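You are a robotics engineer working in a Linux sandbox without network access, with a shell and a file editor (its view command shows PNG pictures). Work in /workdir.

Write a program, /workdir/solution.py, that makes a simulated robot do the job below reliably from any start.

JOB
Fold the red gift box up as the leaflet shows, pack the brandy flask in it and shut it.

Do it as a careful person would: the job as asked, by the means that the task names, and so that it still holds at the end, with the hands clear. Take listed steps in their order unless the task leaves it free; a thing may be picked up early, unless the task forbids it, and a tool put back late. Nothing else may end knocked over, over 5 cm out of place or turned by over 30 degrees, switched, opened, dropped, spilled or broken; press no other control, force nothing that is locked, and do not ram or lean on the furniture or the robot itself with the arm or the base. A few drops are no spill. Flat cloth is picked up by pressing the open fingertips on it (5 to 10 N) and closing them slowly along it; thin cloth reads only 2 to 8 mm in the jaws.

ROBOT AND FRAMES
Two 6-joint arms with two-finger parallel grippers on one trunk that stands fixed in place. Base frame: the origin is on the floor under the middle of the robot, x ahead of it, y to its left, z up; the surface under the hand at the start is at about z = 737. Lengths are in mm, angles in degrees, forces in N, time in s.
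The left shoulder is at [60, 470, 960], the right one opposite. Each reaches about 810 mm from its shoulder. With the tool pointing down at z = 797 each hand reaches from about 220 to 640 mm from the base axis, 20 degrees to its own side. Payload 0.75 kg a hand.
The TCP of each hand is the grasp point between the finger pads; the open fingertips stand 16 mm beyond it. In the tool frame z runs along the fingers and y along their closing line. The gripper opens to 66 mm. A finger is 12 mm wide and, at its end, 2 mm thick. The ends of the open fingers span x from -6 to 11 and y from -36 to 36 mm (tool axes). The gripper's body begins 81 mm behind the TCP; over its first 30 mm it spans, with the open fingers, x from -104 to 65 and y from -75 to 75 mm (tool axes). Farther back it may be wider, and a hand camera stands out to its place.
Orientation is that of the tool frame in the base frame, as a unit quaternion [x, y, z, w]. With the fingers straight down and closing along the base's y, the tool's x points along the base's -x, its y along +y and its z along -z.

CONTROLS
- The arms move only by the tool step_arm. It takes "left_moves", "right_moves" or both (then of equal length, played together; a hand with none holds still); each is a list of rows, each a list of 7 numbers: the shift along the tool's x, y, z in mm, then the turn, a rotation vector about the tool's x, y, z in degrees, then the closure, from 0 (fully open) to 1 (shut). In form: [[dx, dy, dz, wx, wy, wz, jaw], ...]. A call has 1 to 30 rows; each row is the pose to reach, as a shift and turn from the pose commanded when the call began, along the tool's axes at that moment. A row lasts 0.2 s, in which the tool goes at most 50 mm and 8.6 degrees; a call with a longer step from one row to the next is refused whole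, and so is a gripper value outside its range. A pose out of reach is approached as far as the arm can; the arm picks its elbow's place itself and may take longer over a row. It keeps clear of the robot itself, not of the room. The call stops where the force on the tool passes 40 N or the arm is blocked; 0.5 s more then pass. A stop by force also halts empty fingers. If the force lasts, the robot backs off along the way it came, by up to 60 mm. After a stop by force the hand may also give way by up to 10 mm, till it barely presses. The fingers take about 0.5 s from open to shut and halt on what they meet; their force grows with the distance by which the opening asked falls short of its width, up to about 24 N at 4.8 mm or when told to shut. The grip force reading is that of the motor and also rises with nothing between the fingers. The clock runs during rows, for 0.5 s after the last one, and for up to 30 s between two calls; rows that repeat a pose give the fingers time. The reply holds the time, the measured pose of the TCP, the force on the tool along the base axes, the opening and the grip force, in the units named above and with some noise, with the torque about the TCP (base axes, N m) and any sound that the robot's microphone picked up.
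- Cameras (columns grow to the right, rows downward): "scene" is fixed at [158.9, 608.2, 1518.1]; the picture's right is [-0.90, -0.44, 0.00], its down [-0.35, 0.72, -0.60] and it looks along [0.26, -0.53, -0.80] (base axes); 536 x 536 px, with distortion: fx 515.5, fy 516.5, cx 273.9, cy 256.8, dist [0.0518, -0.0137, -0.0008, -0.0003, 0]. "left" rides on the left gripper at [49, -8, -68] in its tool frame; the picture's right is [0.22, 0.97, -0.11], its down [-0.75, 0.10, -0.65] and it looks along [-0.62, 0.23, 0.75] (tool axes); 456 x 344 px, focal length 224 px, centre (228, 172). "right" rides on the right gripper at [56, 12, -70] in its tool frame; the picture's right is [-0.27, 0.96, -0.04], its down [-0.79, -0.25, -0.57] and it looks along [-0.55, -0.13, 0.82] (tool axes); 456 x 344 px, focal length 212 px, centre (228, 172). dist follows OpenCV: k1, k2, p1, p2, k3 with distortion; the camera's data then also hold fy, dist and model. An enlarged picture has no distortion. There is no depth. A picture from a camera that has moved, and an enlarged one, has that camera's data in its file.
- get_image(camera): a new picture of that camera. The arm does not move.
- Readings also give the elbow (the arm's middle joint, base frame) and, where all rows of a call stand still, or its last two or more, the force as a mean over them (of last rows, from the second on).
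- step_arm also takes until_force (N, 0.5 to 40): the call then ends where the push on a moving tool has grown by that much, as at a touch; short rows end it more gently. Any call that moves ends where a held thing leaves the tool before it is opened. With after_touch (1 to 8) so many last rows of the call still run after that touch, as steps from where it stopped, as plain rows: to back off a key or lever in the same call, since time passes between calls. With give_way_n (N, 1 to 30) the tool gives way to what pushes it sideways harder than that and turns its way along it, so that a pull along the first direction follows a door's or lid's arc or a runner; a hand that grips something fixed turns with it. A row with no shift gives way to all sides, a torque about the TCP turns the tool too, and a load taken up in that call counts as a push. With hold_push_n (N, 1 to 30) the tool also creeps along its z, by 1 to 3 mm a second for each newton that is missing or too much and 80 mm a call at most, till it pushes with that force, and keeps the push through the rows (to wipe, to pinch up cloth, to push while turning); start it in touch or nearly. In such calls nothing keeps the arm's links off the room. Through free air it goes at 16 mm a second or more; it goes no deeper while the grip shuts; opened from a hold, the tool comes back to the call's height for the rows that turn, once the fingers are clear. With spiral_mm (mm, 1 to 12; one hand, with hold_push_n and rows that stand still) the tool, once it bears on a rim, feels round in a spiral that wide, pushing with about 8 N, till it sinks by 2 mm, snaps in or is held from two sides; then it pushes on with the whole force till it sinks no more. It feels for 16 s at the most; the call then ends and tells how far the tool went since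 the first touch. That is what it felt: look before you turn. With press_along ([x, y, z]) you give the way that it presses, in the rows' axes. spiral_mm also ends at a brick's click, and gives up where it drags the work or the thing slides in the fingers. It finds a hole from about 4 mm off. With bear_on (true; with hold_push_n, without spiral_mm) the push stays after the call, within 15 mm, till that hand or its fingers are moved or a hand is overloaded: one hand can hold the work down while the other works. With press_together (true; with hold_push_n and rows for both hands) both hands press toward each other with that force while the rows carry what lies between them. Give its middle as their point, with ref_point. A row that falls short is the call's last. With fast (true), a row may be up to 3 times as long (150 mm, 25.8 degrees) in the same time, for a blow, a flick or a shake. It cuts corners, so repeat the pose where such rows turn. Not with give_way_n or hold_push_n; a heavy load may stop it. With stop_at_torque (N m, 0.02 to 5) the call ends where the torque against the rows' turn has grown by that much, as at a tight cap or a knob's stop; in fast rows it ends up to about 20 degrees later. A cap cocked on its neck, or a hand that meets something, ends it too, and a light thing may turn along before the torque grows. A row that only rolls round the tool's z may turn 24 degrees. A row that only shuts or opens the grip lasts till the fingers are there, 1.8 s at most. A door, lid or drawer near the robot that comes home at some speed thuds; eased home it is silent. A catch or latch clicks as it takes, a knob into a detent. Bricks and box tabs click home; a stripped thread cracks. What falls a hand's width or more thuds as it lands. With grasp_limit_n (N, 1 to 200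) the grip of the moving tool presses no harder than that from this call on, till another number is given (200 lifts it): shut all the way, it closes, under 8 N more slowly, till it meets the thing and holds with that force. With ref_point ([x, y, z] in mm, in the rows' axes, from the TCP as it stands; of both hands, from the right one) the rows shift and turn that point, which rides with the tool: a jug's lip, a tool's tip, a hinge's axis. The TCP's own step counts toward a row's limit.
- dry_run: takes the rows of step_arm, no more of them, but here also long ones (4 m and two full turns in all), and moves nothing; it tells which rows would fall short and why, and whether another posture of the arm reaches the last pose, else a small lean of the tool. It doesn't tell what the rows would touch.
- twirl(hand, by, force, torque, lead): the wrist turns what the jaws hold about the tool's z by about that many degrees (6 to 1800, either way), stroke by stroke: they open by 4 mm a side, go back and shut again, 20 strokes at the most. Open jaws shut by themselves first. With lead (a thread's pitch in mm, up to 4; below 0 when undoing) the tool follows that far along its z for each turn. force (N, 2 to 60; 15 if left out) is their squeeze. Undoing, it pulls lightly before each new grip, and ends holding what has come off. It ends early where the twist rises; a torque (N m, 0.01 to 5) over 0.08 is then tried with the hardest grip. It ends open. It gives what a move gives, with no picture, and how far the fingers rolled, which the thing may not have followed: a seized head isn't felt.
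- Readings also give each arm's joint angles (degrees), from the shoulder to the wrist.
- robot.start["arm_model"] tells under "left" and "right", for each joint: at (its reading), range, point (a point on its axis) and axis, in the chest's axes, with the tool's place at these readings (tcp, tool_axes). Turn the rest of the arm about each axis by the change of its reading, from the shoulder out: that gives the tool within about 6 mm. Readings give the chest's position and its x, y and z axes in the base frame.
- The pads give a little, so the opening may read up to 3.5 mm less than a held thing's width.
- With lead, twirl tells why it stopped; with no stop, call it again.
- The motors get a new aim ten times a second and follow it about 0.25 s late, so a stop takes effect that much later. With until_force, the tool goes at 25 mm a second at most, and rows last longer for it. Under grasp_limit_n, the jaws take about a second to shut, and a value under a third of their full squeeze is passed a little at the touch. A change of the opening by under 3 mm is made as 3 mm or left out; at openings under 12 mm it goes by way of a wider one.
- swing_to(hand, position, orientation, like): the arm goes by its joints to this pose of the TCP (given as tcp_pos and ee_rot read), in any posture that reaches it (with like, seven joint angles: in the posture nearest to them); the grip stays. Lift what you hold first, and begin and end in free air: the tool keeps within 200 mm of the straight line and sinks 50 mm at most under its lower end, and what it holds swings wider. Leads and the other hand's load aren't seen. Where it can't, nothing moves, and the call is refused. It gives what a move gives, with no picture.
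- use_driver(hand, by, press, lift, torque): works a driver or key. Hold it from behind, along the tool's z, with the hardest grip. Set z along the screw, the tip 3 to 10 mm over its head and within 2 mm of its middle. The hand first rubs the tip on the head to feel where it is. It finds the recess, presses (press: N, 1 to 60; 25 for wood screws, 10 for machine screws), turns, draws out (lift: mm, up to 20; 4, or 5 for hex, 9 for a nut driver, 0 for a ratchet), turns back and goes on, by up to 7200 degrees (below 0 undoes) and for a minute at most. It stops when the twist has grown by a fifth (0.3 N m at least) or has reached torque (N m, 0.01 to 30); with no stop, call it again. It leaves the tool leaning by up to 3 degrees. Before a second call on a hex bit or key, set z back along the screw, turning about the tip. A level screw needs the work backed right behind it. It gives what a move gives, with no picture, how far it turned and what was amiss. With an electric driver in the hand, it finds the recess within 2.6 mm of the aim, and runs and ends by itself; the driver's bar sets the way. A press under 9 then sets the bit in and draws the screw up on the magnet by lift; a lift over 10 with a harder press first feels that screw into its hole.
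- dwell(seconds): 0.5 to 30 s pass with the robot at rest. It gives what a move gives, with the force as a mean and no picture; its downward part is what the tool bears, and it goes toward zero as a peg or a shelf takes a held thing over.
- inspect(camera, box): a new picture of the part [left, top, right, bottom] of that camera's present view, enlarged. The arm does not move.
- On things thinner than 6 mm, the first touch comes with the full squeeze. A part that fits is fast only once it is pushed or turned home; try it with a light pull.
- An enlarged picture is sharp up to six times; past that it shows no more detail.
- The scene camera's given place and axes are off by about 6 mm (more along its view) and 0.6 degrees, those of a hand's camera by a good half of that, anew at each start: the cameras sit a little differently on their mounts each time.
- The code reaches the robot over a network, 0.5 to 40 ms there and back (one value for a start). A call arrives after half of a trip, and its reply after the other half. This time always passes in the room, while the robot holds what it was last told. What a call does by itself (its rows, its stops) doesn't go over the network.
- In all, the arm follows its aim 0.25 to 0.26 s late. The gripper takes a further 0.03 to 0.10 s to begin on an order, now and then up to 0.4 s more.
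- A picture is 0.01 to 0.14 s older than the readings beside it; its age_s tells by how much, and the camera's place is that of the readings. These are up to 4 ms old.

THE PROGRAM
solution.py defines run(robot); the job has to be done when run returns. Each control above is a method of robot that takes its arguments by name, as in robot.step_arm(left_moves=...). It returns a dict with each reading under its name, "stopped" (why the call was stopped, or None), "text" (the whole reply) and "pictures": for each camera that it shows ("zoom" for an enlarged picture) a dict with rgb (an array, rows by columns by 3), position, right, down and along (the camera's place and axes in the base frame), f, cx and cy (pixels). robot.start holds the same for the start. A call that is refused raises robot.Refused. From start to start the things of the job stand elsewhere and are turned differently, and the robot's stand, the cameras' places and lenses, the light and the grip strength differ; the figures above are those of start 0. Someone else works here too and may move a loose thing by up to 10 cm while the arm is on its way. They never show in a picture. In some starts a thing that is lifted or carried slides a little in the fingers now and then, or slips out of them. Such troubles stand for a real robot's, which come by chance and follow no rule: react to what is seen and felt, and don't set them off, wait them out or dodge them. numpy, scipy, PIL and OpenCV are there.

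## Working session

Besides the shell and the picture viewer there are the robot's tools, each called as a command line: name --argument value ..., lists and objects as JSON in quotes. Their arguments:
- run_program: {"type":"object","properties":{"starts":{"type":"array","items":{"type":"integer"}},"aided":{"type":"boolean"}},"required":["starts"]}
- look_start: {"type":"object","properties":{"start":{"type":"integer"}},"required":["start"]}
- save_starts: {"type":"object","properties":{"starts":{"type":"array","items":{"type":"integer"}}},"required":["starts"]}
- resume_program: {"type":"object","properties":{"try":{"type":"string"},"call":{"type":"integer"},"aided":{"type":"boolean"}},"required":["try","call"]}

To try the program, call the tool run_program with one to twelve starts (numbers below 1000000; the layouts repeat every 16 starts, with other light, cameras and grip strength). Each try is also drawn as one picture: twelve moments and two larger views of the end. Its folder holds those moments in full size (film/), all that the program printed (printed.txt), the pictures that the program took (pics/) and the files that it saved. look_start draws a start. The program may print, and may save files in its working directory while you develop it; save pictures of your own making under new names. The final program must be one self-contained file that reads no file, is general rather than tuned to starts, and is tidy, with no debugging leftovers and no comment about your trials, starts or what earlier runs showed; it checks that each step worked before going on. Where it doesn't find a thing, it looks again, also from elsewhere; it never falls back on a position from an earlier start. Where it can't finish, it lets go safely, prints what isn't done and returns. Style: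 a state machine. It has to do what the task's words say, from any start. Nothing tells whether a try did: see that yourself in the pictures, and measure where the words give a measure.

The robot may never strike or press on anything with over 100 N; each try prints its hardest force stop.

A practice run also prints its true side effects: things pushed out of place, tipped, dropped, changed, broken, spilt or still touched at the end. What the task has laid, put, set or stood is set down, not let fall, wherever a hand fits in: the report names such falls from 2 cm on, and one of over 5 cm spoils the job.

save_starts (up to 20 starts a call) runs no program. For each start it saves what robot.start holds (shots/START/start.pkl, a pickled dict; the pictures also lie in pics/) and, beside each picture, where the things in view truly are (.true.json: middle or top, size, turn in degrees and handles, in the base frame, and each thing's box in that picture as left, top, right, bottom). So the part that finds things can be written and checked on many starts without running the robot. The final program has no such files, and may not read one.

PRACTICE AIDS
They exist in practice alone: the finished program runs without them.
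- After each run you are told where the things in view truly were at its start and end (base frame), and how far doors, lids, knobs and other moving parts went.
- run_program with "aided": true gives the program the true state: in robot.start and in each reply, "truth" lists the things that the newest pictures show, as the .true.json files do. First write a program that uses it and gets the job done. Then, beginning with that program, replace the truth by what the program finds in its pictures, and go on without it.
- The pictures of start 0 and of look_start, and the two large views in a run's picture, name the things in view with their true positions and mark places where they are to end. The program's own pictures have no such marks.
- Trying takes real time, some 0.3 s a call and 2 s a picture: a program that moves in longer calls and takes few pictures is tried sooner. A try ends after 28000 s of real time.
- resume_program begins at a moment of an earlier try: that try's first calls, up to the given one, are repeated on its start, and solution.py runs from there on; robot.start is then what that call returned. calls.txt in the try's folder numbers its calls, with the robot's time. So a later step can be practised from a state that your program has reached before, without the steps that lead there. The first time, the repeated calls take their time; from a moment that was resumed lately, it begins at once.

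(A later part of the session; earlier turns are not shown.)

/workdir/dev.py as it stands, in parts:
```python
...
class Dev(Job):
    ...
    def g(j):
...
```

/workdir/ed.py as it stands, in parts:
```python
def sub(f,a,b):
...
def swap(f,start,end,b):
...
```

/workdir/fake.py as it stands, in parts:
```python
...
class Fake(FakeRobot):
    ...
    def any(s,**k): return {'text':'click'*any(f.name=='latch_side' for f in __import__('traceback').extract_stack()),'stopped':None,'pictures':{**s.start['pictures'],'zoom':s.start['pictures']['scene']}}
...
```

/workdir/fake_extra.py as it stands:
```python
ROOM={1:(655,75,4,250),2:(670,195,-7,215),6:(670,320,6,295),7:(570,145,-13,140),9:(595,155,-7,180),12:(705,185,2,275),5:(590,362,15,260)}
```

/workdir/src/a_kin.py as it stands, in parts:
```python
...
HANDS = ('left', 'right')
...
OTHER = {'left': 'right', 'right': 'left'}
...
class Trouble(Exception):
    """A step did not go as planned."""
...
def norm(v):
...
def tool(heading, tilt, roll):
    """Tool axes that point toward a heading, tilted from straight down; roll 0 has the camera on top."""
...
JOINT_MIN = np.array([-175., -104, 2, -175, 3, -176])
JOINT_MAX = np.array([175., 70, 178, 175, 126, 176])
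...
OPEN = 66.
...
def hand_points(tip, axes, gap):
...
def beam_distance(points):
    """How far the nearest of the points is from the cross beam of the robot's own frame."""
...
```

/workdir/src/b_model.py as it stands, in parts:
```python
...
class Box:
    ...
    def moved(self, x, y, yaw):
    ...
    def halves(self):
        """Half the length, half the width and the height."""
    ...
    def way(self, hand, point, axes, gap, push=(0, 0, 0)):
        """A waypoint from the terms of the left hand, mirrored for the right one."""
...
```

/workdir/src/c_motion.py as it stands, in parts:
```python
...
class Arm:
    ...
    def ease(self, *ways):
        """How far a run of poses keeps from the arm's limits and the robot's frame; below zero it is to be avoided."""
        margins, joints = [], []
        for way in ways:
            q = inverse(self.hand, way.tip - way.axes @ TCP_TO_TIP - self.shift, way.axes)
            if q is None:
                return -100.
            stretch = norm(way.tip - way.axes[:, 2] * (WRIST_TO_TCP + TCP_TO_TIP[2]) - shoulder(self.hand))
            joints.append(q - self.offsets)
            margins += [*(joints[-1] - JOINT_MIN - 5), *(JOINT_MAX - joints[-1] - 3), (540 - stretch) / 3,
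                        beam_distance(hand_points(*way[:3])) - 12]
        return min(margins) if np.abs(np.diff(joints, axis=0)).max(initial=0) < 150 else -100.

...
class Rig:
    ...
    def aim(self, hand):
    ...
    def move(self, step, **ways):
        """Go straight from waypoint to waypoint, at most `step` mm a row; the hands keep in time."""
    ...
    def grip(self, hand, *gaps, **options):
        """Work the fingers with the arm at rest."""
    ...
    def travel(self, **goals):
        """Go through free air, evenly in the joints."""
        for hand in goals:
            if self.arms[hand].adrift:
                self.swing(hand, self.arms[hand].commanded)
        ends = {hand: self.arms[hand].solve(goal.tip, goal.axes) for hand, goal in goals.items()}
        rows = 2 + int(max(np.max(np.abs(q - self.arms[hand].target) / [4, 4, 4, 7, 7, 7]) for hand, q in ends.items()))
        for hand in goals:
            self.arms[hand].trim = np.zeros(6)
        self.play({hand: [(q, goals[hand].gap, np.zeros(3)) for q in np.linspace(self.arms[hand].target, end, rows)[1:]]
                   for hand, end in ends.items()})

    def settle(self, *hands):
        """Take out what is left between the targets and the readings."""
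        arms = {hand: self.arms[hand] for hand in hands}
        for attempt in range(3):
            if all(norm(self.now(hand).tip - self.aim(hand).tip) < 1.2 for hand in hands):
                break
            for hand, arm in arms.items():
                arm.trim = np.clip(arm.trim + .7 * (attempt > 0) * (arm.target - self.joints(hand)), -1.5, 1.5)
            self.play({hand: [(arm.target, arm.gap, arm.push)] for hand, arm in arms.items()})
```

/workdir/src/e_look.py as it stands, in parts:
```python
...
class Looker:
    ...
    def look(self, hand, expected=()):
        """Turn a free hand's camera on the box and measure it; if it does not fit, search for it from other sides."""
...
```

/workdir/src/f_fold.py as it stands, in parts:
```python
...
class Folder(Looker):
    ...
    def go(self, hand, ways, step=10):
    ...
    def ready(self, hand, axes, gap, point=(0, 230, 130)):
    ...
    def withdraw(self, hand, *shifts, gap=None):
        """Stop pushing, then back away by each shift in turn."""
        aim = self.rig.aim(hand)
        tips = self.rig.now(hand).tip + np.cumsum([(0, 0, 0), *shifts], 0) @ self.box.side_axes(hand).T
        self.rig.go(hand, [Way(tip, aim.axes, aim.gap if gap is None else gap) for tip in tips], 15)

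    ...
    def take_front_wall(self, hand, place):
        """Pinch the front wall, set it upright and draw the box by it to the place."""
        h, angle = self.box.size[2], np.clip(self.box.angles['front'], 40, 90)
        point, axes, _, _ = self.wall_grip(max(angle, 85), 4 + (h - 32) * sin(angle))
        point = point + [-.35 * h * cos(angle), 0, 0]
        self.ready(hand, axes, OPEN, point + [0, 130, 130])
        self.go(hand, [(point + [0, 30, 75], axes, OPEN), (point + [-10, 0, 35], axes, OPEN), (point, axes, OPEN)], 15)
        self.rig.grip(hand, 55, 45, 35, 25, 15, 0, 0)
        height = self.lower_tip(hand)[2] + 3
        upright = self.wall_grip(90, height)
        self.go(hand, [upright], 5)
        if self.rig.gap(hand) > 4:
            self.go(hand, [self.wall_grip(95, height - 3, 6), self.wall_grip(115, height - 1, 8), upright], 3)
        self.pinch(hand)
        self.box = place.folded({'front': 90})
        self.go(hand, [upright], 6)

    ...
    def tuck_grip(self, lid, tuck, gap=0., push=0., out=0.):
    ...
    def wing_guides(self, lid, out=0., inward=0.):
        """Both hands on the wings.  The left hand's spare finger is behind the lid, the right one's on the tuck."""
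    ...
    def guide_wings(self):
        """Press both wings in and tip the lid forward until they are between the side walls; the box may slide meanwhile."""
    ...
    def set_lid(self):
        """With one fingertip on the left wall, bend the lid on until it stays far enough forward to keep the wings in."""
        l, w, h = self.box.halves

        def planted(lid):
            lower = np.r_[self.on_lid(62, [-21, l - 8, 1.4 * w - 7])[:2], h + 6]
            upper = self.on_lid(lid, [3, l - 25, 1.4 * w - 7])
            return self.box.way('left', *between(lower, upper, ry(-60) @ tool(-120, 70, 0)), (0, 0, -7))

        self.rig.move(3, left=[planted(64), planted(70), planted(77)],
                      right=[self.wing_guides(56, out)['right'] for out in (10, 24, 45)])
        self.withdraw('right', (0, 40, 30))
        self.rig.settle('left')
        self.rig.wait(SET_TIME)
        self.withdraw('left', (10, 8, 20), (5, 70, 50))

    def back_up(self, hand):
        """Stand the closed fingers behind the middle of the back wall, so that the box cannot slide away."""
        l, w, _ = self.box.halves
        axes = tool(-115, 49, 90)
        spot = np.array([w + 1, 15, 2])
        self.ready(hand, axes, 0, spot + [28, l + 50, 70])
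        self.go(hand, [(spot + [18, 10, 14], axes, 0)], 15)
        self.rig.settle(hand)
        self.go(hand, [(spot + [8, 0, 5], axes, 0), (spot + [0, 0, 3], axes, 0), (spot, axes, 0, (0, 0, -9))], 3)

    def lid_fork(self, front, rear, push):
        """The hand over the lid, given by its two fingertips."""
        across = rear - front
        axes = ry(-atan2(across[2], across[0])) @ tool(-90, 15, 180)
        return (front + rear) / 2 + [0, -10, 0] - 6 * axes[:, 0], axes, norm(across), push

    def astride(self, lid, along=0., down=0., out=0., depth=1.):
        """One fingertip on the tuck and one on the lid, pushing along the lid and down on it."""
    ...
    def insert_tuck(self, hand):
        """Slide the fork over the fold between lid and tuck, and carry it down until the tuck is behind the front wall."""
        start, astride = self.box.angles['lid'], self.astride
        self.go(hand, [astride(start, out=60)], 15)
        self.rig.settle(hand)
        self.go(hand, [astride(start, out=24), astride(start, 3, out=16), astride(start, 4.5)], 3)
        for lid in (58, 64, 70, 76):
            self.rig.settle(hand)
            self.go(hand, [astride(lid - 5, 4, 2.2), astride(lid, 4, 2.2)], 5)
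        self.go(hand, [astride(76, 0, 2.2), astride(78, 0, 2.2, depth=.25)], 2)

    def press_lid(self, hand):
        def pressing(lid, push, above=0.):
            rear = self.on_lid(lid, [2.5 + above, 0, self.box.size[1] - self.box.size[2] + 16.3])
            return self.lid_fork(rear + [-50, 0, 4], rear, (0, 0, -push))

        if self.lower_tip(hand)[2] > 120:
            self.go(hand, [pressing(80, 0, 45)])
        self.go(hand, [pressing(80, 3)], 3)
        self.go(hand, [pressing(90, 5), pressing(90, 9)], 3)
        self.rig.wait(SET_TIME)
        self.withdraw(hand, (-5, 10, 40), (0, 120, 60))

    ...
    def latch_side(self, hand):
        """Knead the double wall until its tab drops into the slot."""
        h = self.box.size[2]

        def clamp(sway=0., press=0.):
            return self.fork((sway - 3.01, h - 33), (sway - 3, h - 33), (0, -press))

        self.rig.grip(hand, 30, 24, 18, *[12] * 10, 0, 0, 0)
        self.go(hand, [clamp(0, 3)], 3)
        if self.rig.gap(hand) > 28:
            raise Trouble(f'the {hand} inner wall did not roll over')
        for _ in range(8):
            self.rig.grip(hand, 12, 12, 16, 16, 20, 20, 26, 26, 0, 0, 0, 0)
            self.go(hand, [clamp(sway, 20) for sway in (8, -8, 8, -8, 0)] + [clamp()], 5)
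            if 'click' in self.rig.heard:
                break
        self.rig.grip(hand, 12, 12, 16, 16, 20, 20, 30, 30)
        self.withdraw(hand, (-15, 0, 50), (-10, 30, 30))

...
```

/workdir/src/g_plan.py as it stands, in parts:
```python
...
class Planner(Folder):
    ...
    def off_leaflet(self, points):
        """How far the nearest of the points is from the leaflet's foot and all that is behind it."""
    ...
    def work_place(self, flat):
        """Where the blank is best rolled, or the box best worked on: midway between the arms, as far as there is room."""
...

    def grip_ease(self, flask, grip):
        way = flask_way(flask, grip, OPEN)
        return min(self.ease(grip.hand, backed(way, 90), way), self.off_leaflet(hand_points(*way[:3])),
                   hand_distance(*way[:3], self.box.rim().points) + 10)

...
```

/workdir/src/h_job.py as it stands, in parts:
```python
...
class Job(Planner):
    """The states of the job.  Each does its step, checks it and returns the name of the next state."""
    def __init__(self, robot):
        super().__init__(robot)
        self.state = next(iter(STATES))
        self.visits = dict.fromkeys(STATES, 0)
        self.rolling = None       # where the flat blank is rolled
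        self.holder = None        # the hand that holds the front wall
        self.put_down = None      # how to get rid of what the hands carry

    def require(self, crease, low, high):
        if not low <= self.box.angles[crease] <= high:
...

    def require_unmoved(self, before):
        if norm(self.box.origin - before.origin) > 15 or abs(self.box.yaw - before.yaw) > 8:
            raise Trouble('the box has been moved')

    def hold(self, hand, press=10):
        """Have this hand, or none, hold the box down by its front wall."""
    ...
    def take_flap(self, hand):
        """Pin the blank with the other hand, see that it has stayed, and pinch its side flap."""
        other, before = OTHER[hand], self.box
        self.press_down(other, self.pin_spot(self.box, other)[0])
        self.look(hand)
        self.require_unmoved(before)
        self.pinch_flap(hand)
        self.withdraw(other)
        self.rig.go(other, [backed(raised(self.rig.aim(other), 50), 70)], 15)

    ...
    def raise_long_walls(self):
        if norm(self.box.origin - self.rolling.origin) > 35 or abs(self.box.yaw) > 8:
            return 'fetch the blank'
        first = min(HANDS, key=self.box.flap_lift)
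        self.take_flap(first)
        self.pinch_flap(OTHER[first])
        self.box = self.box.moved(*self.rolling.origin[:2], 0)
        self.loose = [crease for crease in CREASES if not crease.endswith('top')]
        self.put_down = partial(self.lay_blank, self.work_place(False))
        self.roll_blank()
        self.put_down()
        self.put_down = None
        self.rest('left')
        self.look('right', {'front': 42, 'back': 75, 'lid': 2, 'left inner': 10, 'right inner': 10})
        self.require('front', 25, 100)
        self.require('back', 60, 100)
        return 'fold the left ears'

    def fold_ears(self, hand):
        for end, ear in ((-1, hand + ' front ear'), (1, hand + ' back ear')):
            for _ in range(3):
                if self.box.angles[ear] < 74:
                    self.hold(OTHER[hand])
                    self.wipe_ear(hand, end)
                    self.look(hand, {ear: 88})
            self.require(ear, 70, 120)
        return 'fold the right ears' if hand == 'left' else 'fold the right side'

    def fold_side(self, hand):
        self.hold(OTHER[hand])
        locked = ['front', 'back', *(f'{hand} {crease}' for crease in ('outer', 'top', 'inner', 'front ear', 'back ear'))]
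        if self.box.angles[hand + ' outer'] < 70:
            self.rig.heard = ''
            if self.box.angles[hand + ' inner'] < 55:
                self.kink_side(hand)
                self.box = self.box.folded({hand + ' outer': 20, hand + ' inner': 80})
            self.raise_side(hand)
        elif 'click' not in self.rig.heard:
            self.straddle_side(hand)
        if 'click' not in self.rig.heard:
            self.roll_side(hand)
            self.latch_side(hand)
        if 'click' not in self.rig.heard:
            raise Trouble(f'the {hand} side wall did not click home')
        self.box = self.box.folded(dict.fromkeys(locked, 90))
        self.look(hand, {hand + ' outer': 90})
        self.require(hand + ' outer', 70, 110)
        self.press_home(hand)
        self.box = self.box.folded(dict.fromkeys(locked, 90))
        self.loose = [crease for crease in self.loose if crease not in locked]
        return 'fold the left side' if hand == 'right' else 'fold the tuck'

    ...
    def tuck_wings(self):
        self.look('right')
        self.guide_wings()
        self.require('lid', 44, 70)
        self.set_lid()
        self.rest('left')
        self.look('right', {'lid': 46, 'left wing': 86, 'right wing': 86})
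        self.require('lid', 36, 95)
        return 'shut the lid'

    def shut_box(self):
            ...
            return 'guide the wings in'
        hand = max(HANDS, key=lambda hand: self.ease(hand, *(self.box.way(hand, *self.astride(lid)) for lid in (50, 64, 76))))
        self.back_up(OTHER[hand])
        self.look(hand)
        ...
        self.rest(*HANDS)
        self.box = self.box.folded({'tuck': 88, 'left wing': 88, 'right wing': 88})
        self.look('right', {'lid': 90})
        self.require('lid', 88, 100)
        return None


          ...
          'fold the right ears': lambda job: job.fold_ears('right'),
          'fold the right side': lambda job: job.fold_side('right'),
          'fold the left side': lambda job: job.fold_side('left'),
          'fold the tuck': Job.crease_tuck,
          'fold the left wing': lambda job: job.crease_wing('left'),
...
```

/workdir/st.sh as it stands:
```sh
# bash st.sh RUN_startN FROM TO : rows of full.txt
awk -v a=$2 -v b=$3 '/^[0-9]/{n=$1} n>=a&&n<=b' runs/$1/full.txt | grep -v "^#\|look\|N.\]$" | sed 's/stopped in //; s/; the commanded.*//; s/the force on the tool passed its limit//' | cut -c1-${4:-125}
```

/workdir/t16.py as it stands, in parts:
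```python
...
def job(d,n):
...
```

```bash
cd /workdir; bash st.sh 076_start15 522 529 120; grep -n "look" runs/076_start15/full.txt | sed -n '28,33p'; cat > t23.py <<'EOF'
from t16 import *
for d,n in (('076_start4',518),('076_start15',552),('076_start2',570)):
  j=job(d,n); b0=j.box; l,w,h=b0.halves; print(d)
  for x,y in ((290,20),(302,0),(302,35),(320,0),(320,35),(335,20)):
   o=[]
   for yaw in (-8,0,8,16):
    j.box=b0.moved(x+w,y,yaw); e=[]
    for hand in HANDS:
        W=[j.box.way(hand,*w_) for w_ in (j.astride(50,out=60),j.astride(50),j.astride(64),j.astride(76),j.astride(78,depth=.25))]
        bm=min(beam_distance(hand_points(*v[:3])) for v in W)
        B=j.box.way(OTHER[hand],np.array([w+10,25,2]),tool(-115,49,90),0)
        e.append(f"{hand[0]}{j.ease(hand,*W):.0f},{bm:.0f},{j.ease(OTHER[hand],B):.0f}")
    o.append(' '.join(e))
   print(x,y,' | '.join(o))
EOF
python t23.py
```

```text
523 tip_lid+1 lid=51 tuck=77 [3 3 3] t0 l -6,75,78 g28 F5 r -26,66,78 g50 F5
524 tip_lid+2 [3 3 3] t0 l -6,75,77 g28 F6 r -26,65,78 g50 F4
525 tip_lid+2 lw=114 [3 4 3] t0 l -6,75,77 g26 F8 r -26,65,77 g50 F5
526 tip_lid+2 lid=54 rw=96 tuck=71 [2 6 4] t0 l -8,76,73 g28 F5 r -27,65,77 g50 F4
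326:   look27 err [92 15] [-1.  2.  0.]
331:   look28 err [98  2] [-1.  2.  0.]
335:   look29 err [110   4] [-1.  2. -1.]
340:   look30 err [102   7] [-1. -1. -1.] lw:105/113 rw:100/96
351:   look31 NO FIT
352:   look32 err [147   8] [-1.  1. -0.] rw:68/85
076_start4
290 20 l9,21,13 r6,19,1 | l10,22,3 r7,22,11 | l7,19,-7 r7,21,17 | l6,18,-17 r7,23,20
302 0 l11,32,14 r10,28,-6 | l10,32,4 r10,32,4 | l10,28,-6 r11,32,14 | l8,27,-16 r11,33,18
302 35 l14,32,7 r-0,28,-0 | l20,32,-3 r0,32,10 | l16,28,-13 r1,32,16 | l15,27,-100 r1,33,20
320 0 l8,47,9 r7,45,-11 | l7,48,-1 r7,48,-1 | l7,45,-11 r8,47,9 | l5,43,-21 r7,50,16
320 35 l14,47,2 r-3,45,-5 | l17,48,-8 r-3,48,5 | l16,45,-18 r-2,47,14 | l15,43,-100 r-2,50,18
335 20 l10,60,1 r-2,59,-12 | l10,60,-9 r-1,60,-2 | l9,59,-19 r-1,60,8 | l8,57,-100 r-1,63,16
076_start15
290 20 l3,15,14 r-1,11,4 | l4,16,6 r4,16,13 | l-1,11,-4 r3,15,17 | l-2,10,-13 r4,16,21
302 0 l12,25,14 r10,22,-3 | l12,26,7 r12,26,7 | l10,22,-3 r12,25,14 | l9,21,-13 r8,27,18
302 35 l13,25,10 r1,22,4 | l14,26,-0 r2,26,13 | l10,22,-10 r2,25,17 | l9,21,-20 r2,27,21
320 0 l9,40,12 r8,40,-8 | l9,41,2 r9,41,2 | l8,40,-8 r9,40,12 | l7,38,-17 r8,43,16
320 35 l12,40,5 r-2,40,-2 | l18,41,-5 r-1,41,8 | l18,40,-15 r-1,40,15 | l17,38,-100 r-1,43,19
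335 20 l12,54,4 r-0,55,-8 | l11,54,-6 r0,54,1 | l11,55,-16 r1,54,11 | l10,53,-100 r1,56,16
076_start2
290 20 l16,28,13 r5,26,1 | l17,29,3 r6,29,11 | l14,26,-7 r6,28,17 | l12,24,-17 r6,29,21
302 0 l10,38,14 r9,35,-6 | l10,39,4 r10,39,4 | l9,35,-6 r10,38,14 | l8,34,-16 r10,40,18
302 35 l16,38,7 r-1,35,0 | l19,39,-3 r-0,39,10 | l19,35,-13 r0,38,17 | l18,34,-100 r-0,40,20
320 0 l7,54,9 r6,51,-11 | l6,55,-1 r6,55,-1 | l6,51,-11 r7,54,9 | l5,50,-21 r6,56,16
320 35 l16,54,2 r-4,51,-5 | l16,55,-8 r-3,55,5 | l16,51,-18 r-3,54,14 | l15,50,-100 r-3,56,19
335 20 l9,67,1 r-2,65,-12 | l9,67,-9 r-2,67,-2 | l9,65,-19 r-2,67,8 | l8,64,-100 r-2,69,16
```

```bash
cd /workdir && cat > t23.py <<'EOF'
from t16 import *
for d,n in (('076_start4',518),('076_start15',552),('076_start2',570),('076_start10',538)):
  j=job(d,n); b0=j.box; l,w,h=b0.halves; o=[]
  for x,y in ((302,15),(302,0),(312,15),(312,5),(312,-5),(320,10)):
    j.box=b0.moved(x+w,y,0); G=[j.wing_guides(*s) for s in ((-33,85),(-33,0),(0,0),(54,0))]
    T=[j.box.way('left',*j.tuck_grip(*a)) for a in ((0,0),(-60,72),(-60,124))]
    o.append(f"{x},{y}: "+' '.join(f"{j.ease(k,*[g[k] for g in G]):.0f}" for k in HANDS)+f" t{j.ease('left',*T):.0f} lf{j.off_leaflet(j.box.origin+[[w+110,l+40,0],[w+110,-l-40,0]]):.0f}")
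  print(d,' | '.join(o))
EOF
python t23.py; python t19.py 076_start15:31:0 076_start15:31:1 076_start15:31:2 | head -1; grep "^5[23][0-9]" runs/076_start15/full.txt | sed -n '7,9p'
```

```text
076_start4 302,15: -7 19 t25 lf55 | 302,0: -9 21 t22 lf69 | 312,15: -10 16 t22 lf54 | 312,5: -11 18 t20 lf60 | 312,-5: -12 19 t19 lf58 | 320,10: -13 15 t19 lf52
076_start15 302,15: -2 22 t26 lf35 | 302,0: -4 24 t25 lf50 | 312,15: -5 21 t25 lf33 | 312,5: -7 23 t25 lf43 | 312,-5: -8 24 t24 lf53 | 320,10: -8 20 t25 lf36
076_start2 302,15: -7 18 t24 lf99 | 302,0: -9 21 t21 lf104 | 312,15: -10 15 t21 lf89 | 312,5: -12 17 t19 lf98 | 312,-5: -13 19 t18 lf108 | 320,10: -13 14 t17 lf92
076_start10 302,15: -6 20 t24 lf12 | 302,0: -8 23 t24 lf12 | 312,15: -9 18 t24 lf2 | 312,5: -10 19 t22 lf2 | 312,-5: -12 21 t21 lf1 | 320,10: -12 16 t21 lf-6
[146   7] [ 30 257] {'lid': (68, 45), 'tuck': (70, 71), 'lw': (-24, 85), 'rw': (86, 85)}
532 set_lid+12 [-5 14 -1] t0 l -9,82,55 g23 F5 r -51,143,136 g50 F10
533 set_lid+12 [-7 11 -2] t0 l -12,80,56 g22 F4 r -51,143,136 g50 F11
534 set_lid+12 [-7 11 -2] t0 l -12,80,56 g22 F2 r -51,143,136 g50 F9Traceback (most recent call last):
  File "/workdir/t19.py", line 9, in <module>
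    d,i,c=a.split(':'); state,V,hands,prior,(ex,loose),t,fresh=list(looks(d))[int(i)]; hide(V,hands); v=V[int(c)]
                                                                                                        ~^^^^^^^^
IndexError: list index out of range
```

```bash
cd /workdir && cat > e.py <<'EOF'
from ed import *
f='src/c_motion.py'
sub(f,'''            if q is None:
                return -100.
''','''            if q is None or (q - self.offsets < JOINT_MIN + 2).any() or (q - self.offsets > JOINT_MAX - 1).any():
                return -100.
''')
sub(f,'''        for hand in goals:
            self.arms[hand].trim = np.zeros(6)
''','''        self.unsettle(*goals)
''')
sub(f,'''    def settle(self, *hands):''','''    def unsettle(self, *hands):
        """Drop the corrections of the last settling, which hold only for its pose and push."""
        for hand in hands:
            self.arms[hand].trim = np.zeros(6)

    def settle(self, *hands):''')
f='src/f_fold.py'
sub(f,'''        aim = self.rig.aim(hand)
        tips =''','''        aim = self.rig.aim(hand)
        self.rig.unsettle(hand)
        tips =''')
sub(f,'''        def planted(lid):''','''        def planted(lid, press=7.):''')
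sub(f,'''tool(-120, 70, 0)), (0, 0, -7))

        self.rig.move(3, left=[planted(64), planted(70), planted(77)],
                      right=[self.wing_guides(56, out)['right'] for out in (10, 24, 45)])
''','''tool(-120, 70, 0)), (0, 0, -press))

        self.rig.unsettle(*HANDS)
        self.rig.move(3, left=[planted(61, 0), planted(64), planted(70), planted(77)],
                      right=[self.wing_guides(56, out)['right'] for out in (5, 10, 24, 45)])
''')
sub(f,'''        self.withdraw('left', (10, 8, 20), (5, 70, 50))
''','''        self.withdraw('left', (8, 3, 16))
        self.withdraw('left', (4, 20, 14), (3, 55, 40), gap=36)
''')
swap(f,'    def back_up(self, hand):','    def lid_fork(','''    def backstop(self, away=(0, 0, 0), press=0.):
        return np.add([self.box.halves[1] + 1, 15, 2], away), tool(-115, 49, 90), 0, (0, 0, -press)

    def back_up(self, hand):
        """Stand the closed fingers behind the middle of the back wall, so that the box cannot slide away."""
        point, axes, gap, _ = self.backstop((20, self.box.halves[0] + 50, 70))
        self.ready(hand, axes, gap, point)
        self.go(hand, [self.backstop((16, 10, 14))], 15)
        self.rig.settle(hand)
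        self.go(hand, [self.backstop((8, 0, 5)), self.backstop((0, 0, 3)), self.backstop(press=9)], 3)

''')
sub(f,'''        self.go(hand, [astride(76, 0, 2.2), astride(78, 0, 2.2, depth=.25)], 2)''','''        self.rig.unsettle(hand)
        self.go(hand, [astride(76, 1, 2.5), astride(78, 1, 2.5, depth=.25)], 2)''')
sub(f,"[pressing(90, 5), pressing(90, 9)]","[pressing(90, 5), pressing(90, 10)]")
sub(f,'''        if self.rig.gap(hand) > 28:
            raise''','''        if not 5 < self.rig.gap(hand) < 28:
            raise''')
sub(f,'''        self.ready(hand, axes, OPEN, point + [0, 130, 130])
        self.go(hand, [(point + [0, 30, 75], axes, OPEN), (point + [-10, 0, 35], axes, OPEN), (point, axes, OPEN)], 15)
        self.rig.grip(hand, 55, 45, 35, 25, 15, 0, 0)
''','''        gap, swerve = (OPEN, -10) if 'front' in self.loose else (36, 0)
        self.ready(hand, axes, gap, point + [0, 130, 130])
        self.go(hand, [(point + away, axes, gap) for away in ([0, 30, 75], [swerve, 0, 35], 0)], 15)
        self.rig.grip(hand, *np.arange(gap - 11, 12, -10), 0, 0)
''')
f='src/h_job.py'
sub(f,'''        self.put_down = None      # how to get rid of what the hands carry
''','''        self.put_down = None      # how to get rid of what the hands carry
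        self.open_sides = ['right', 'left']
''')
sub(f,'''    def fold_side(self, hand):
        self.hold''','''    def fold_side(self):
        hand = self.open_sides[0]
        self.hold''')
sub(f,'''            raise Trouble(f'the {hand} side wall did not click home')''','''            self.open_sides.reverse()
            raise Trouble(f'the {hand} side wall did not click home')''')
sub(f,'''        return 'fold the left side' if hand == 'right' else 'fold the tuck\'''','''        self.open_sides.remove(hand)
        self.rig.heard = ''
        return 'fold the side walls' if self.open_sides else 'fold the tuck\'''')
sub(f,"else 'fold the right side'","else 'fold the side walls'")
sub(f,'''          'fold the right side': lambda job: job.fold_side('right'),
          'fold the left side': lambda job: job.fold_side('left'),
''','''          'fold the side walls': Job.fold_side,
''')
sub(f,'''        self.look('right')
        self.guide_wings()''','''        self.look('right')
        if self.box.angles['lid'] < 0 and self.lies_off(self.work_place(False)):
            self.hold('right')
            self.hold(None)
            return 'guide the wings in'
        self.guide_wings()''')
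sub(f,'''    def require_unmoved(self, before):
        if norm(self.box.origin - before.origin) > 15 or abs(self.box.yaw - before.yaw) > 8:
            raise Trouble('the box has been moved')
''','''    def lies_off(self, place, distance=15):
        return norm(self.box.origin - place.origin) > distance or abs(self.box.yaw - place.yaw) > 8
''')
sub(f,'''        self.require_unmoved(before)
''','''        if self.lies_off(before):
            raise Trouble('the box has been moved')
''')
sub(f,"if norm(self.box.origin - self.rolling.origin) > 35 or abs(self.box.yaw) > 8:","if self.lies_off(self.rolling, 35):")
sub(f,'''        hand = max(HANDS, key=lambda hand: self.ease(hand, *(self.box.way(hand, *self.astride(lid)) for lid in (50, 64, 76))))
''','''        hand = max(HANDS, key=self.shutting_ease)
''')
sub(f,"self.require('lid', 88, 100)","self.require('lid', 91.5 - self.visits[self.state], 100)")
f='src/g_plan.py'
sub(f,'''    def grip_ease(self, flask, grip):''','''    def shutting_ease(self, hand):
        other = OTHER[hand]
        return min(self.ease(hand, *(self.box.way(hand, *self.astride(lid)) for lid in (50, 64, 76))),
                   self.ease(other, self.box.way(other, *self.backstop((16, 10, 14)))) + 5)

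    def grip_ease(self, flask, grip):''')
EOF
python e.py; cat fake.py fk.sh | head -70
```

```text
"""python fake.py LAYOUTS: offline dry run; flags reach, beam, table, hand-hand and (in travel) hand-box clearances"""
import os; exec(open('/workdir/lib.py').read()); np.set_printoptions(precision=0)
class Fake(FakeRobot):
    class Refused(Exception): pass
    def any(s,**k): return {'text':'click'*any(f.name=='latch_side' for f in __import__('traceback').extract_stack()),'stopped':None,'pictures':{**s.start['pictures'],'zoom':s.start['pictures']['scene']}}
    inspect=dwell=get_image=step_arm=swing_to=any
Rig.joints=lambda g,h:g.arms[h].target if g.arms[h].target is not None else RESTING[h]
Rig.gap=lambda g,h:max(53 if j.state in('clear the table','pack the flask') else 2,g.arms[h].gap)
class F(Job):
    lower_tip=lambda j,h:np.array([0,0,20.])
    def picture(s,*a): pass
    view=picture
    def glance_at_flask(s,*a): pass
    def look_at_flask(s,h): s.face(h, s.flask.origin, (-90, 5, 0, 300), (-60, 15, 0, 300), (-90, 30, 0, 340))
    def measure(s,v,ex): return s.box.folded(ex)
    def nudge_route(s):
        h,W=super().nudge_route(); u=(W[0].tip-W[1].tip)/12; p=W[1].tip-4*u; r=p-s.box.rim().points.mean(0); a=np.degrees(np.cross(u,r)[2]/(GYRATION**2+r@r))*25*(len(W)-2)
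        out.append(f'nudge {h[0]} at {s.box.local("left",p)[:2]} by {25*(len(W)-2)}'); s.box=s.box.moved(*(W[-1].tip+rz(a)@(s.box.origin-W[1].tip))[:2],s.box.yaw+a); out.append(f'{s.box.origin[:2]} {s.box.yaw:.0f}'); s.nudged=True; return h,W
    def packing_grip(s,f):
        g=super().packing_grip(f)
        if s.state=="pack the flask" and f is s.flask: out.append(f"pe{g[0]:.0f}")
        return g
    def parking_move(s):
        g,p=super().parking_move(); out.append(f'park {g.hand[0]}{g.tilt},{g.along} e{s.grip_ease(s.flask,g):.0f} {p.origin[:2]}'); return g,p
    def survey(s):
        for h in HANDS: s.rig.swing(h,RESTING[h])
        z=L[2]-1.5; s.box=Box([L[0],L[1],z],L[3],L[4:7]); s.flask=Place(np.array([L[7],L[8],z]),L[9]); x,y,a,e=ROOM.get(i,(L[0]+300,L[1],0,L[0]-150))
        s.leaflet=Place(np.array([x,y,z]),a); s.table=np.minimum((TABLE_X-e)*cos(a)+TABLE_Y*sin(a),TABLE_Y+440)
exec(open('fake_extra.py').read())
play=Rig.play
def checked(g,paths):
    f=sys._getframe(1); tr=f.f_code.co_name=='travel'
    while isinstance(f.f_locals.get('self'),Rig) or f.f_code.co_name in('go','go_both','ready','withdraw','face','look','rest'): f=f.f_back
    up=lambda k,v:v<6 and worst.__setitem__((f.f_code.co_name,k),min(worst.get((f.f_code.co_name,k),1e9),v))
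    R=j.box.rim().points
    for i in range(0,max(map(len,paths.values())),2):
        A={}
        for h in HANDS:
            q,gap=paths[h][i][:2] if h in paths else (g.arms[h].target,g.arms[h].gap); A[h]=(*g.arms[h].pose(q),gap); P=hand_points(*A[h])
            if h in paths:
                up(h[0]+'table',P[:225,2].min()-j.box.origin[2]); up(h[0]+'beam',beam_distance(P)); up(h[0]+'q4',q[4]-2); up(h[0]+'reach',540-norm(chain(h,q)[2][3]-shoulder(h))); up(h[0]+'leaf',j.off_leaflet(P-(P[:,2:]-740)*[.5,0,0]))
                if tr: up(h[0]+'box',hand_distance(*A[h],R)-8)
        up('hands',min(hand_distance(*A[a],hand_points(*A[b])) for a,b in (HANDS,HANDS[::-1])))
    play(g,paths)
Rig.play=checked
for i in map(int,sys.argv[1:]):
    L=LAY[i]; j=F(Fake()); j.state=next(iter(STATES)); worst={}; out=[]; t=time.time()
    try:
        for _ in range(30):
            if j.state: j.state=STATES[j.state](j)
    except Trouble as e: out.append(f'TROUBLE {j.state}: {e}')
    print(i,j.state or '',j.rolling.origin[:2],*out,'|',*[f'{a}.{b}={v:.0f}' for (a,b),v in worst.items()],f'{time.time()-t:.0f}s',flush=True)
(python fake.py 0 1 2 3 4 5 6 7 > /tmp/f1.txt 2>&1) & python fake.py 8 9 10 11 12 13 14 15 > /tmp/f2.txt 2>&1; wait; cat /tmp/f1.txt /tmp/f2.txt | cut -d'|' -f1 | tail -n 16; sed -n 2p /tmp/f1.txt | cut -d'|' -f2
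```

```bash
cd /workdir && sed -i "s/'pack the flask') else 2,g.arms/'pack the flask') else 8 if h!=j.holder and j.holder and 'side' in j.state else 2,g.arms/" fake.py && bash fk.sh; sed -n 3p /tmp/f1.txt | cut -d'|' -f2
```

```text
0 shut the lid [335.   0.] park r20,-15 e20 [ 520. -340.] pe17 TROUBLE shut the lid: the lid crease stands at 90 degrees 
1 shut the lid [335.   0.] park r0,-15 e30 [ 520. -340.] pe18 TROUBLE shut the lid: the lid crease stands at 90 degrees 
2 shut the lid [335.   0.] park r20,-15 e27 [ 520. -340.] nudge l at [190. 122.] by 100 [313. 189.] 2 pe18 TROUBLE shut the lid: the lid crease stands at 90 degrees 
3 shut the lid [285.   0.] park r40,-15 e11 [ 480. -340.] nudge l at [184. 120.] by 75 [252. 165.] 2 pe17 TROUBLE shut the lid: the lid crease stands at 90 degrees 
4 shut the lid [305.   0.] park r0,-15 e33 [ 500. -340.] pe18 TROUBLE shut the lid: the lid crease stands at 90 degrees 
5 shut the lid [350.   0.] park l54,-40 e-8 [ 460. -160.] park r20,-15 e20 [ 540. -340.] nudge l at [130. 109.] by 75 [359. 104.] 19 pe18 TROUBLE shut the lid: the lid crease stands at 90 degrees 
6 shut the lid [375.  15.] park r40,-15 e18 [ 560. -340.] nudge l at [169. 119.] by 150 [386.  88.] -3 pe16 TROUBLE shut the lid: the lid crease stands at 90 degrees 
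7 shut the lid [285.  30.] park r54,-15 e7 [ 460. -340.] pe18 TROUBLE shut the lid: the lid crease stands at 90 degrees 
8 shut the lid [285.   0.] park r0,-15 e19 [ 460. -340.] pe17 TROUBLE shut the lid: the lid crease stands at 90 degrees 
9 shut the lid [285.  30.] park r0,-15 e16 [ 460. -340.] nudge l at [-21. 197.] by 150 [294.  40.] -34 pe17 TROUBLE shut the lid: the lid crease stands at 90 degrees 
10 shut the lid [335.   0.] park r0,-15 e24 [ 520. -340.] nudge l at [177. 115.] by 100 [314.  46.] 25 pe16 TROUBLE shut the lid: the lid crease stands at 90 degrees 
11 shut the lid [335.   0.] park r0,-15 e27 [ 520. -340.] pe18 TROUBLE shut the lid: the lid crease stands at 90 degrees 
12 shut the lid [365.   0.] park r0,-15 e22 [ 560. -340.] nudge l at [182. 122.] by 125 [373.  90.] 4 pe17 TROUBLE shut the lid: the lid crease stands at 90 degrees 
13 shut the lid [335.   0.] park r0,-15 e0 [ 520. -340.] pe17 TROUBLE shut the lid: the lid crease stands at 90 degrees 
14 shut the lid [335.   0.] park r20,-15 e15 [ 520. -340.] pe18 TROUBLE shut the lid: the lid crease stands at 90 degrees 
15 shut the lid [335.   0.] park r40,-15 e12 [ 520. -340.] pe17 TROUBLE shut the lid: the lid crease stands at 90 degrees 
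 tip_lid.lreach=2 5s
 twist_wing.rreach=-4 tip_lid.lreach=-12 9s
```

```bash
cd /workdir && sed -i "s/self.look('right', {'lid': 90})/self.look('right', {'lid': 92})/" src/h_job.py && python fake.py 15 2 && python mk.py dev max=4
```

```text
15  [335.   0.] park r40,-15 e12 [ 520. -340.] pe17 | tip_lid.lreach=1 8s
2  [335.   0.] park r20,-15 e27 [ 520. -340.] nudge l at [190. 122.] by 100 [313. 189.] 2 pe18 | twist_wing.rreach=-4 tip_lid.lreach=-12 10s
```

run_program --starts '[160,161,162,163,164,166,168,170,172,173,174,175]' --aided true

```text
start 160: the program ran to its end; ended at 1173 s after 546 calls; force stops 0; side effects: none; picture: runs/077_start160/film.png
truly, at the start (base frame, mm): red gift box middle [340.0, 188.0, 739.0], turned -91.0 degrees; brandy flask middle [429.0, -128.0, 750.0], turned 159.0 degrees; red gift box inside top [344.0, 188.0, 740.0], turned -91.0 degrees; red gift box right inner wall middle [337.0, 9.0, 739.0], turned to 0.0 degrees (shut 90.0, open 0.0); red gift box left outer wall middle [342.0, 309.0, 739.0], turned to -0.0 degrees (shut 90.0, open 0.0); red gift box right wall top middle [337.0, 37.0, 739.0], turned to -0.0 degrees (shut 90.0, open 0.0); red gift box left wall top middle [343.0, 338.0, 739.0], turned to -0.0 degrees (shut 90.0, open 0.0); red gift box left inner wall middle [343.0, 366.0, 739.0], turned to 0.0 degrees (shut 90.0, open 0.0); red gift box right front ear middle [260.0, 74.0, 739.0], turned to -0.0 degrees (shut 90.0, open 0.0); red gift box right outer wall middle [338.0, 66.0, 739.0], turned to -0.0 degrees (shut 90.0, open 0.0); red gift box left front ear middle [265.0, 304.0, 739.0], turned to -0.0 degrees (shut 90.0, open 0.0); red gift box left back ear middle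 [420.0, 302.0, 739.0], turned to 0.0 degrees (shut 90.0, open 0.0); red gift box right back ear middle [416.0, 71.0, 739.0], turned to 0.0 degrees (shut 90.0, open 0.0); red gift box front wall middle [261.0, 189.0, 739.0], turned to 0.0 degrees (shut 90.0, open 0.0); red gift box back wall middle [419.0, 186.0, 739.0], turned to -0.0 degrees (shut 90.0, open 0.0); red gift box left lid wing middle [500.0, 288.0, 739.0], turned to 0.0 degrees (shut 90.0, open 0.0)
truly, at the end (base frame, mm): red gift box middle [345.0, 15.0, 739.0], turned -83.0 degrees; red gift box right wall top middle [356.0, -77.0, 790.0], turned to 90.3 degrees (shut 90.0, open 0.0); red gift box right front ear middle [325.0, -80.0, 763.0], turned to 89.4 degrees (shut 90.0, open 0.0); red gift box right outer wall middle [356.0, -80.0, 765.0], turned to 89.4 degrees (shut 90.0, open 0.0); red gift box right lid wing middle [355.0, -69.0, 769.0], turned to 88.7 degrees (shut 90.0, open 0.0); red gift box right inner wall middle [355.0, -73.0, 765.0], turned to 89.0 degrees (shut 90.0, open 0.0); red gift box right back ear middle [386.0, -73.0, 762.0], turned to 89.5 degrees (shut 90.0, open 0.0); red gift box lid middle [346.0, 15.0, 788.0], turned to 91.1 degrees (shut 90.0, open 0.0); red gift box front wall middle [292.0, 9.0, 764.0], turned to 89.0 degrees (shut 90.0, open 0.0); red gift box tuck flap middle [295.0, 9.0, 763.0], turned to 88.4 degrees (shut 90.0, open 0.0); red gift box back wall middle [398.0, 21.0, 765.0], turned to 91.5 degrees (shut 90.0, open 0.0); red gift box left wall top middle [335.0, 107.0, 790.0], turned to 93.0 degrees (shut 90.0, open 0.0); red gift box left lid wing middle [336.0, 100.0, 769.0], turned to 88.7 degrees (shut 90.0, open 0.0); red gift box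 left inner wall middle [335.0, 104.0, 765.0], turned to 86.2 degrees (shut 90.0, open 0.0); red gift box left outer wall middle [335.0, 111.0, 765.0], turned to 89.5 degrees (shut 90.0, open 0.0); red gift box left back ear middle [365.0, 111.0, 762.0], turned to 89.5 degrees (shut 90.0, open 0.0)
truly, parts that move: red gift box right inner wall turns from 90 (shut) to 0 (open) degrees: 0 at the start, -0.5 to 121.4 on the way, 89 at the end; red gift box left outer wall turns from 90 (shut) to 0 (open) degrees: -0 at the start, -5.9 to 90.5 on the way, 89.5 at the end; red gift box right wall top turns from 90 (shut) to 0 (open) degrees: -0 at the start, -2.1 to 123.8 on the way, 90.3 at the end; red gift box left wall top turns from 90 (shut) to 0 (open) degrees: -0 at the start, -0.6 to 132.5 on the way, 93 at the end; red gift box left inner wall turns from 90 (shut) to 0 (open) degrees: 0 at the start, -0.9 to 96 on the way, 86.2 at the end; red gift box right front ear turns from 90 (shut) to 0 (open) degrees: -0 at the start, -0 to 160.1 on the way, 89.4 at the end; red gift box right outer wall turns from 90 (shut) to 0 (open) degrees: -0 at the start, -4.8 to 90.5 on the way, 89.4 at the end; red gift box left front ear turns from 90 (shut) to 0 (open) degrees: -0 at the start, -0 to 158.6 on the way, 89.4 at the end

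start 161: the program ran to its end; ended at 1632 s after 711 calls; force stops 0; side effects: none; picture: runs/077_start161/film.png
truly, at the start (base frame, mm): red gift box middle [386.0, -28.0, 744.0], turned -104.0 degrees; brandy flask middle [417.0, -240.0, 755.0], turned -163.0 degrees; red gift box inside top [390.0, -29.0, 745.0], turned -104.0 degrees; red gift box left front ear middle [345.0, 97.0, 744.0], turned to -0.0 degrees (shut 90.0, open 0.0); red gift box left outer wall middle [414.0, 85.0, 744.0], turned to -0.0 degrees (shut 90.0, open 0.0); red gift box front wall middle [317.0, -11.0, 744.0], turned to 0.0 degrees (shut 90.0, open 0.0); red gift box left wall top middle [420.0, 110.0, 744.0], turned to 0.0 degrees (shut 90.0, open 0.0); red gift box left inner wall middle [426.0, 134.0, 744.0], turned to 0.0 degrees (shut 90.0, open 0.0); red gift box left back ear middle [481.0, 63.0, 744.0], turned to 0.0 degrees (shut 90.0, open 0.0); red gift box right inner wall middle [346.0, -191.0, 744.0], turned to 0.0 degrees (shut 90.0, open 0.0); red gift box back wall middle [456.0, -46.0, 744.0], turned to -0.0 degrees (shut 90.0, open 0.0); red gift box right back ear middle [427.0, -154.0, 744.0], turned to 0.0 degrees (shut 90.0, open 0.0); red gift box right wall top middle [352.0, -167.0, 744.0], turned to 0.0 degrees (shut 90.0, open 0.0); red gift box right lid wing middle [500.0, -158.0, 744.0], turned to 0.0 degrees (shut 90.0, open 0.0); red gift box right outer wall middle [358.0, -142.0, 744.0], turned to -0.0 degrees (shut 90.0, open 0.0); red gift box right front ear middle [291.0, -120.0, 744.0], turned to -0.0 degrees (shut 90.0, open 0.0)
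truly, at the end (base frame, mm): red gift box middle [340.0, 37.0, 744.0], turned -82.0 degrees; brandy flask middle [340.0, 35.0, 758.0], turned -82.0 degrees; red gift box inside top [343.0, 38.0, 745.0], turned -82.0 degrees; red gift box right wall top middle [353.0, -53.0, 788.0], turned to 94.1 degrees (shut 90.0, open 0.0); red gift box right front ear middle [325.0, -57.0, 765.0], turned to 89.4 degrees (shut 90.0, open 0.0); red gift box right outer wall middle [353.0, -56.0, 766.0], turned to 89.4 degrees (shut 90.0, open 0.0); red gift box right lid wing middle [352.0, -45.0, 771.0], turned to 88.4 degrees (shut 90.0, open 0.0); red gift box right inner wall middle [352.0, -49.0, 766.0], turned to 85.0 degrees (shut 90.0, open 0.0); red gift box right back ear middle [380.0, -49.0, 764.0], turned to 89.4 degrees (shut 90.0, open 0.0); red gift box lid middle [340.0, 37.0, 786.0], turned to 91.4 degrees (shut 90.0, open 0.0); red gift box front wall middle [291.0, 30.0, 766.0], turned to 89.1 degrees (shut 90.0, open 0.0); red gift box tuck flap middle [294.0, 30.0, 765.0], turned to 88.0 degrees (shut 90.0, open 0.0); red gift box back wall middle [388.0, 44.0, 766.0], turned to 91.4 degrees (shut 90.0, open 0.0); red gift box left wall top middle [326.0, 127.0, 788.0], turned to 94.3 degrees (shut 90.0, open 0.0); red gift box left lid wing middle [328.0, 120.0, 771.0], turned to 88.4 degrees (shut 90.0, open 0.0); red gift box left inner wall middle [327.0, 124.0, 766.0], turned to 84.8 degrees (shut 90.0, open 0.0)
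truly, parts that move: red gift box left front ear turns from 90 (shut) to 0 (open) degrees: -0 at the start, -0.2 to 161.2 on the way, 89.4 at the end; red gift box left outer wall turns from 90 (shut) to 0 (open) degrees: -0 at the start, -3.4 to 90.3 on the way, 89.4 at the end; red gift box front wall turns from 90 (shut) to 0 (open) degrees: 0 at the start, 0 to 91.3 on the way, 89.1 at the end; red gift box left wall top turns from 90 (shut) to 0 (open) degrees: 0 at the start, -3.6 to 130.1 on the way, 94.3 at the end; red gift box left inner wall turns from 90 (shut) to 0 (open) degrees: 0 at the start, 0 to 115.8 on the way, 84.8 at the end; red gift box left back ear turns from 90 (shut) to 0 (open) degrees: 0 at the start, -4.9 to 152 on the way, 89.4 at the end; red gift box right inner wall turns from 90 (shut) to 0 (open) degrees: 0 at the start, 0 to 120.6 on the way, 85 at the end; red gift box back wall turns from 90 (shut) to 0 (open) degrees: -0 at the start, -0 to 137.9 on the way, 91.4 at the end
fold the side walls: the right side wall did not click home
fold the side walls: the right side wall did not click home

start 162: the program ran to its end; ended at 1219 s after 563 calls; force stops 0; side effects: none; picture: runs/077_start162/film.png
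truly, at the start (base frame, mm): red gift box middle [344.0, 239.0, 746.0], turned -71.0 degrees; brandy flask middle [519.0, -239.0, 757.0], turned -21.0 degrees; red gift box inside top [348.0, 240.0, 748.0], turned -71.0 degrees; red gift box back wall middle [423.0, 265.0, 746.0], turned to -0.0 degrees (shut 90.0, open 0.0); red gift box left outer wall middle [307.0, 349.0, 746.0], turned to -0.0 degrees (shut 90.0, open 0.0); red gift box front wall middle [266.0, 213.0, 746.0], turned to 0.0 degrees (shut 90.0, open 0.0); red gift box left back ear middle [386.0, 368.0, 746.0], turned to 0.0 degrees (shut 90.0, open 0.0); red gift box left wall top middle [298.0, 378.0, 746.0], turned to -0.0 degrees (shut 90.0, open 0.0); red gift box left front ear middle [233.0, 317.0, 746.0], turned to -0.0 degrees (shut 90.0, open 0.0); red gift box right front ear middle [302.0, 110.0, 746.0], turned to -0.0 degrees (shut 90.0, open 0.0); red gift box right outer wall middle [381.0, 129.0, 746.0], turned to -0.0 degrees (shut 90.0, open 0.0); red gift box lid middle [499.0, 291.0, 746.0], turned to -0.0 degrees (shut 90.0, open 0.0); red gift box right back ear middle [456.0, 161.0, 746.0], turned to 0.0 degrees (shut 90.0, open 0.0); red gift box left inner wall middle [288.0, 406.0, 746.0], turned to -0.0 degrees (shut 90.0, open 0.0); red gift box right inner wall middle [400.0, 72.0, 746.0], turned to -0.0 degrees (shut 90.0, open 0.0); red gift box left lid wing middle [470.0, 383.0, 746.0], turned to 0.0 degrees (shut 90.0, open 0.0)
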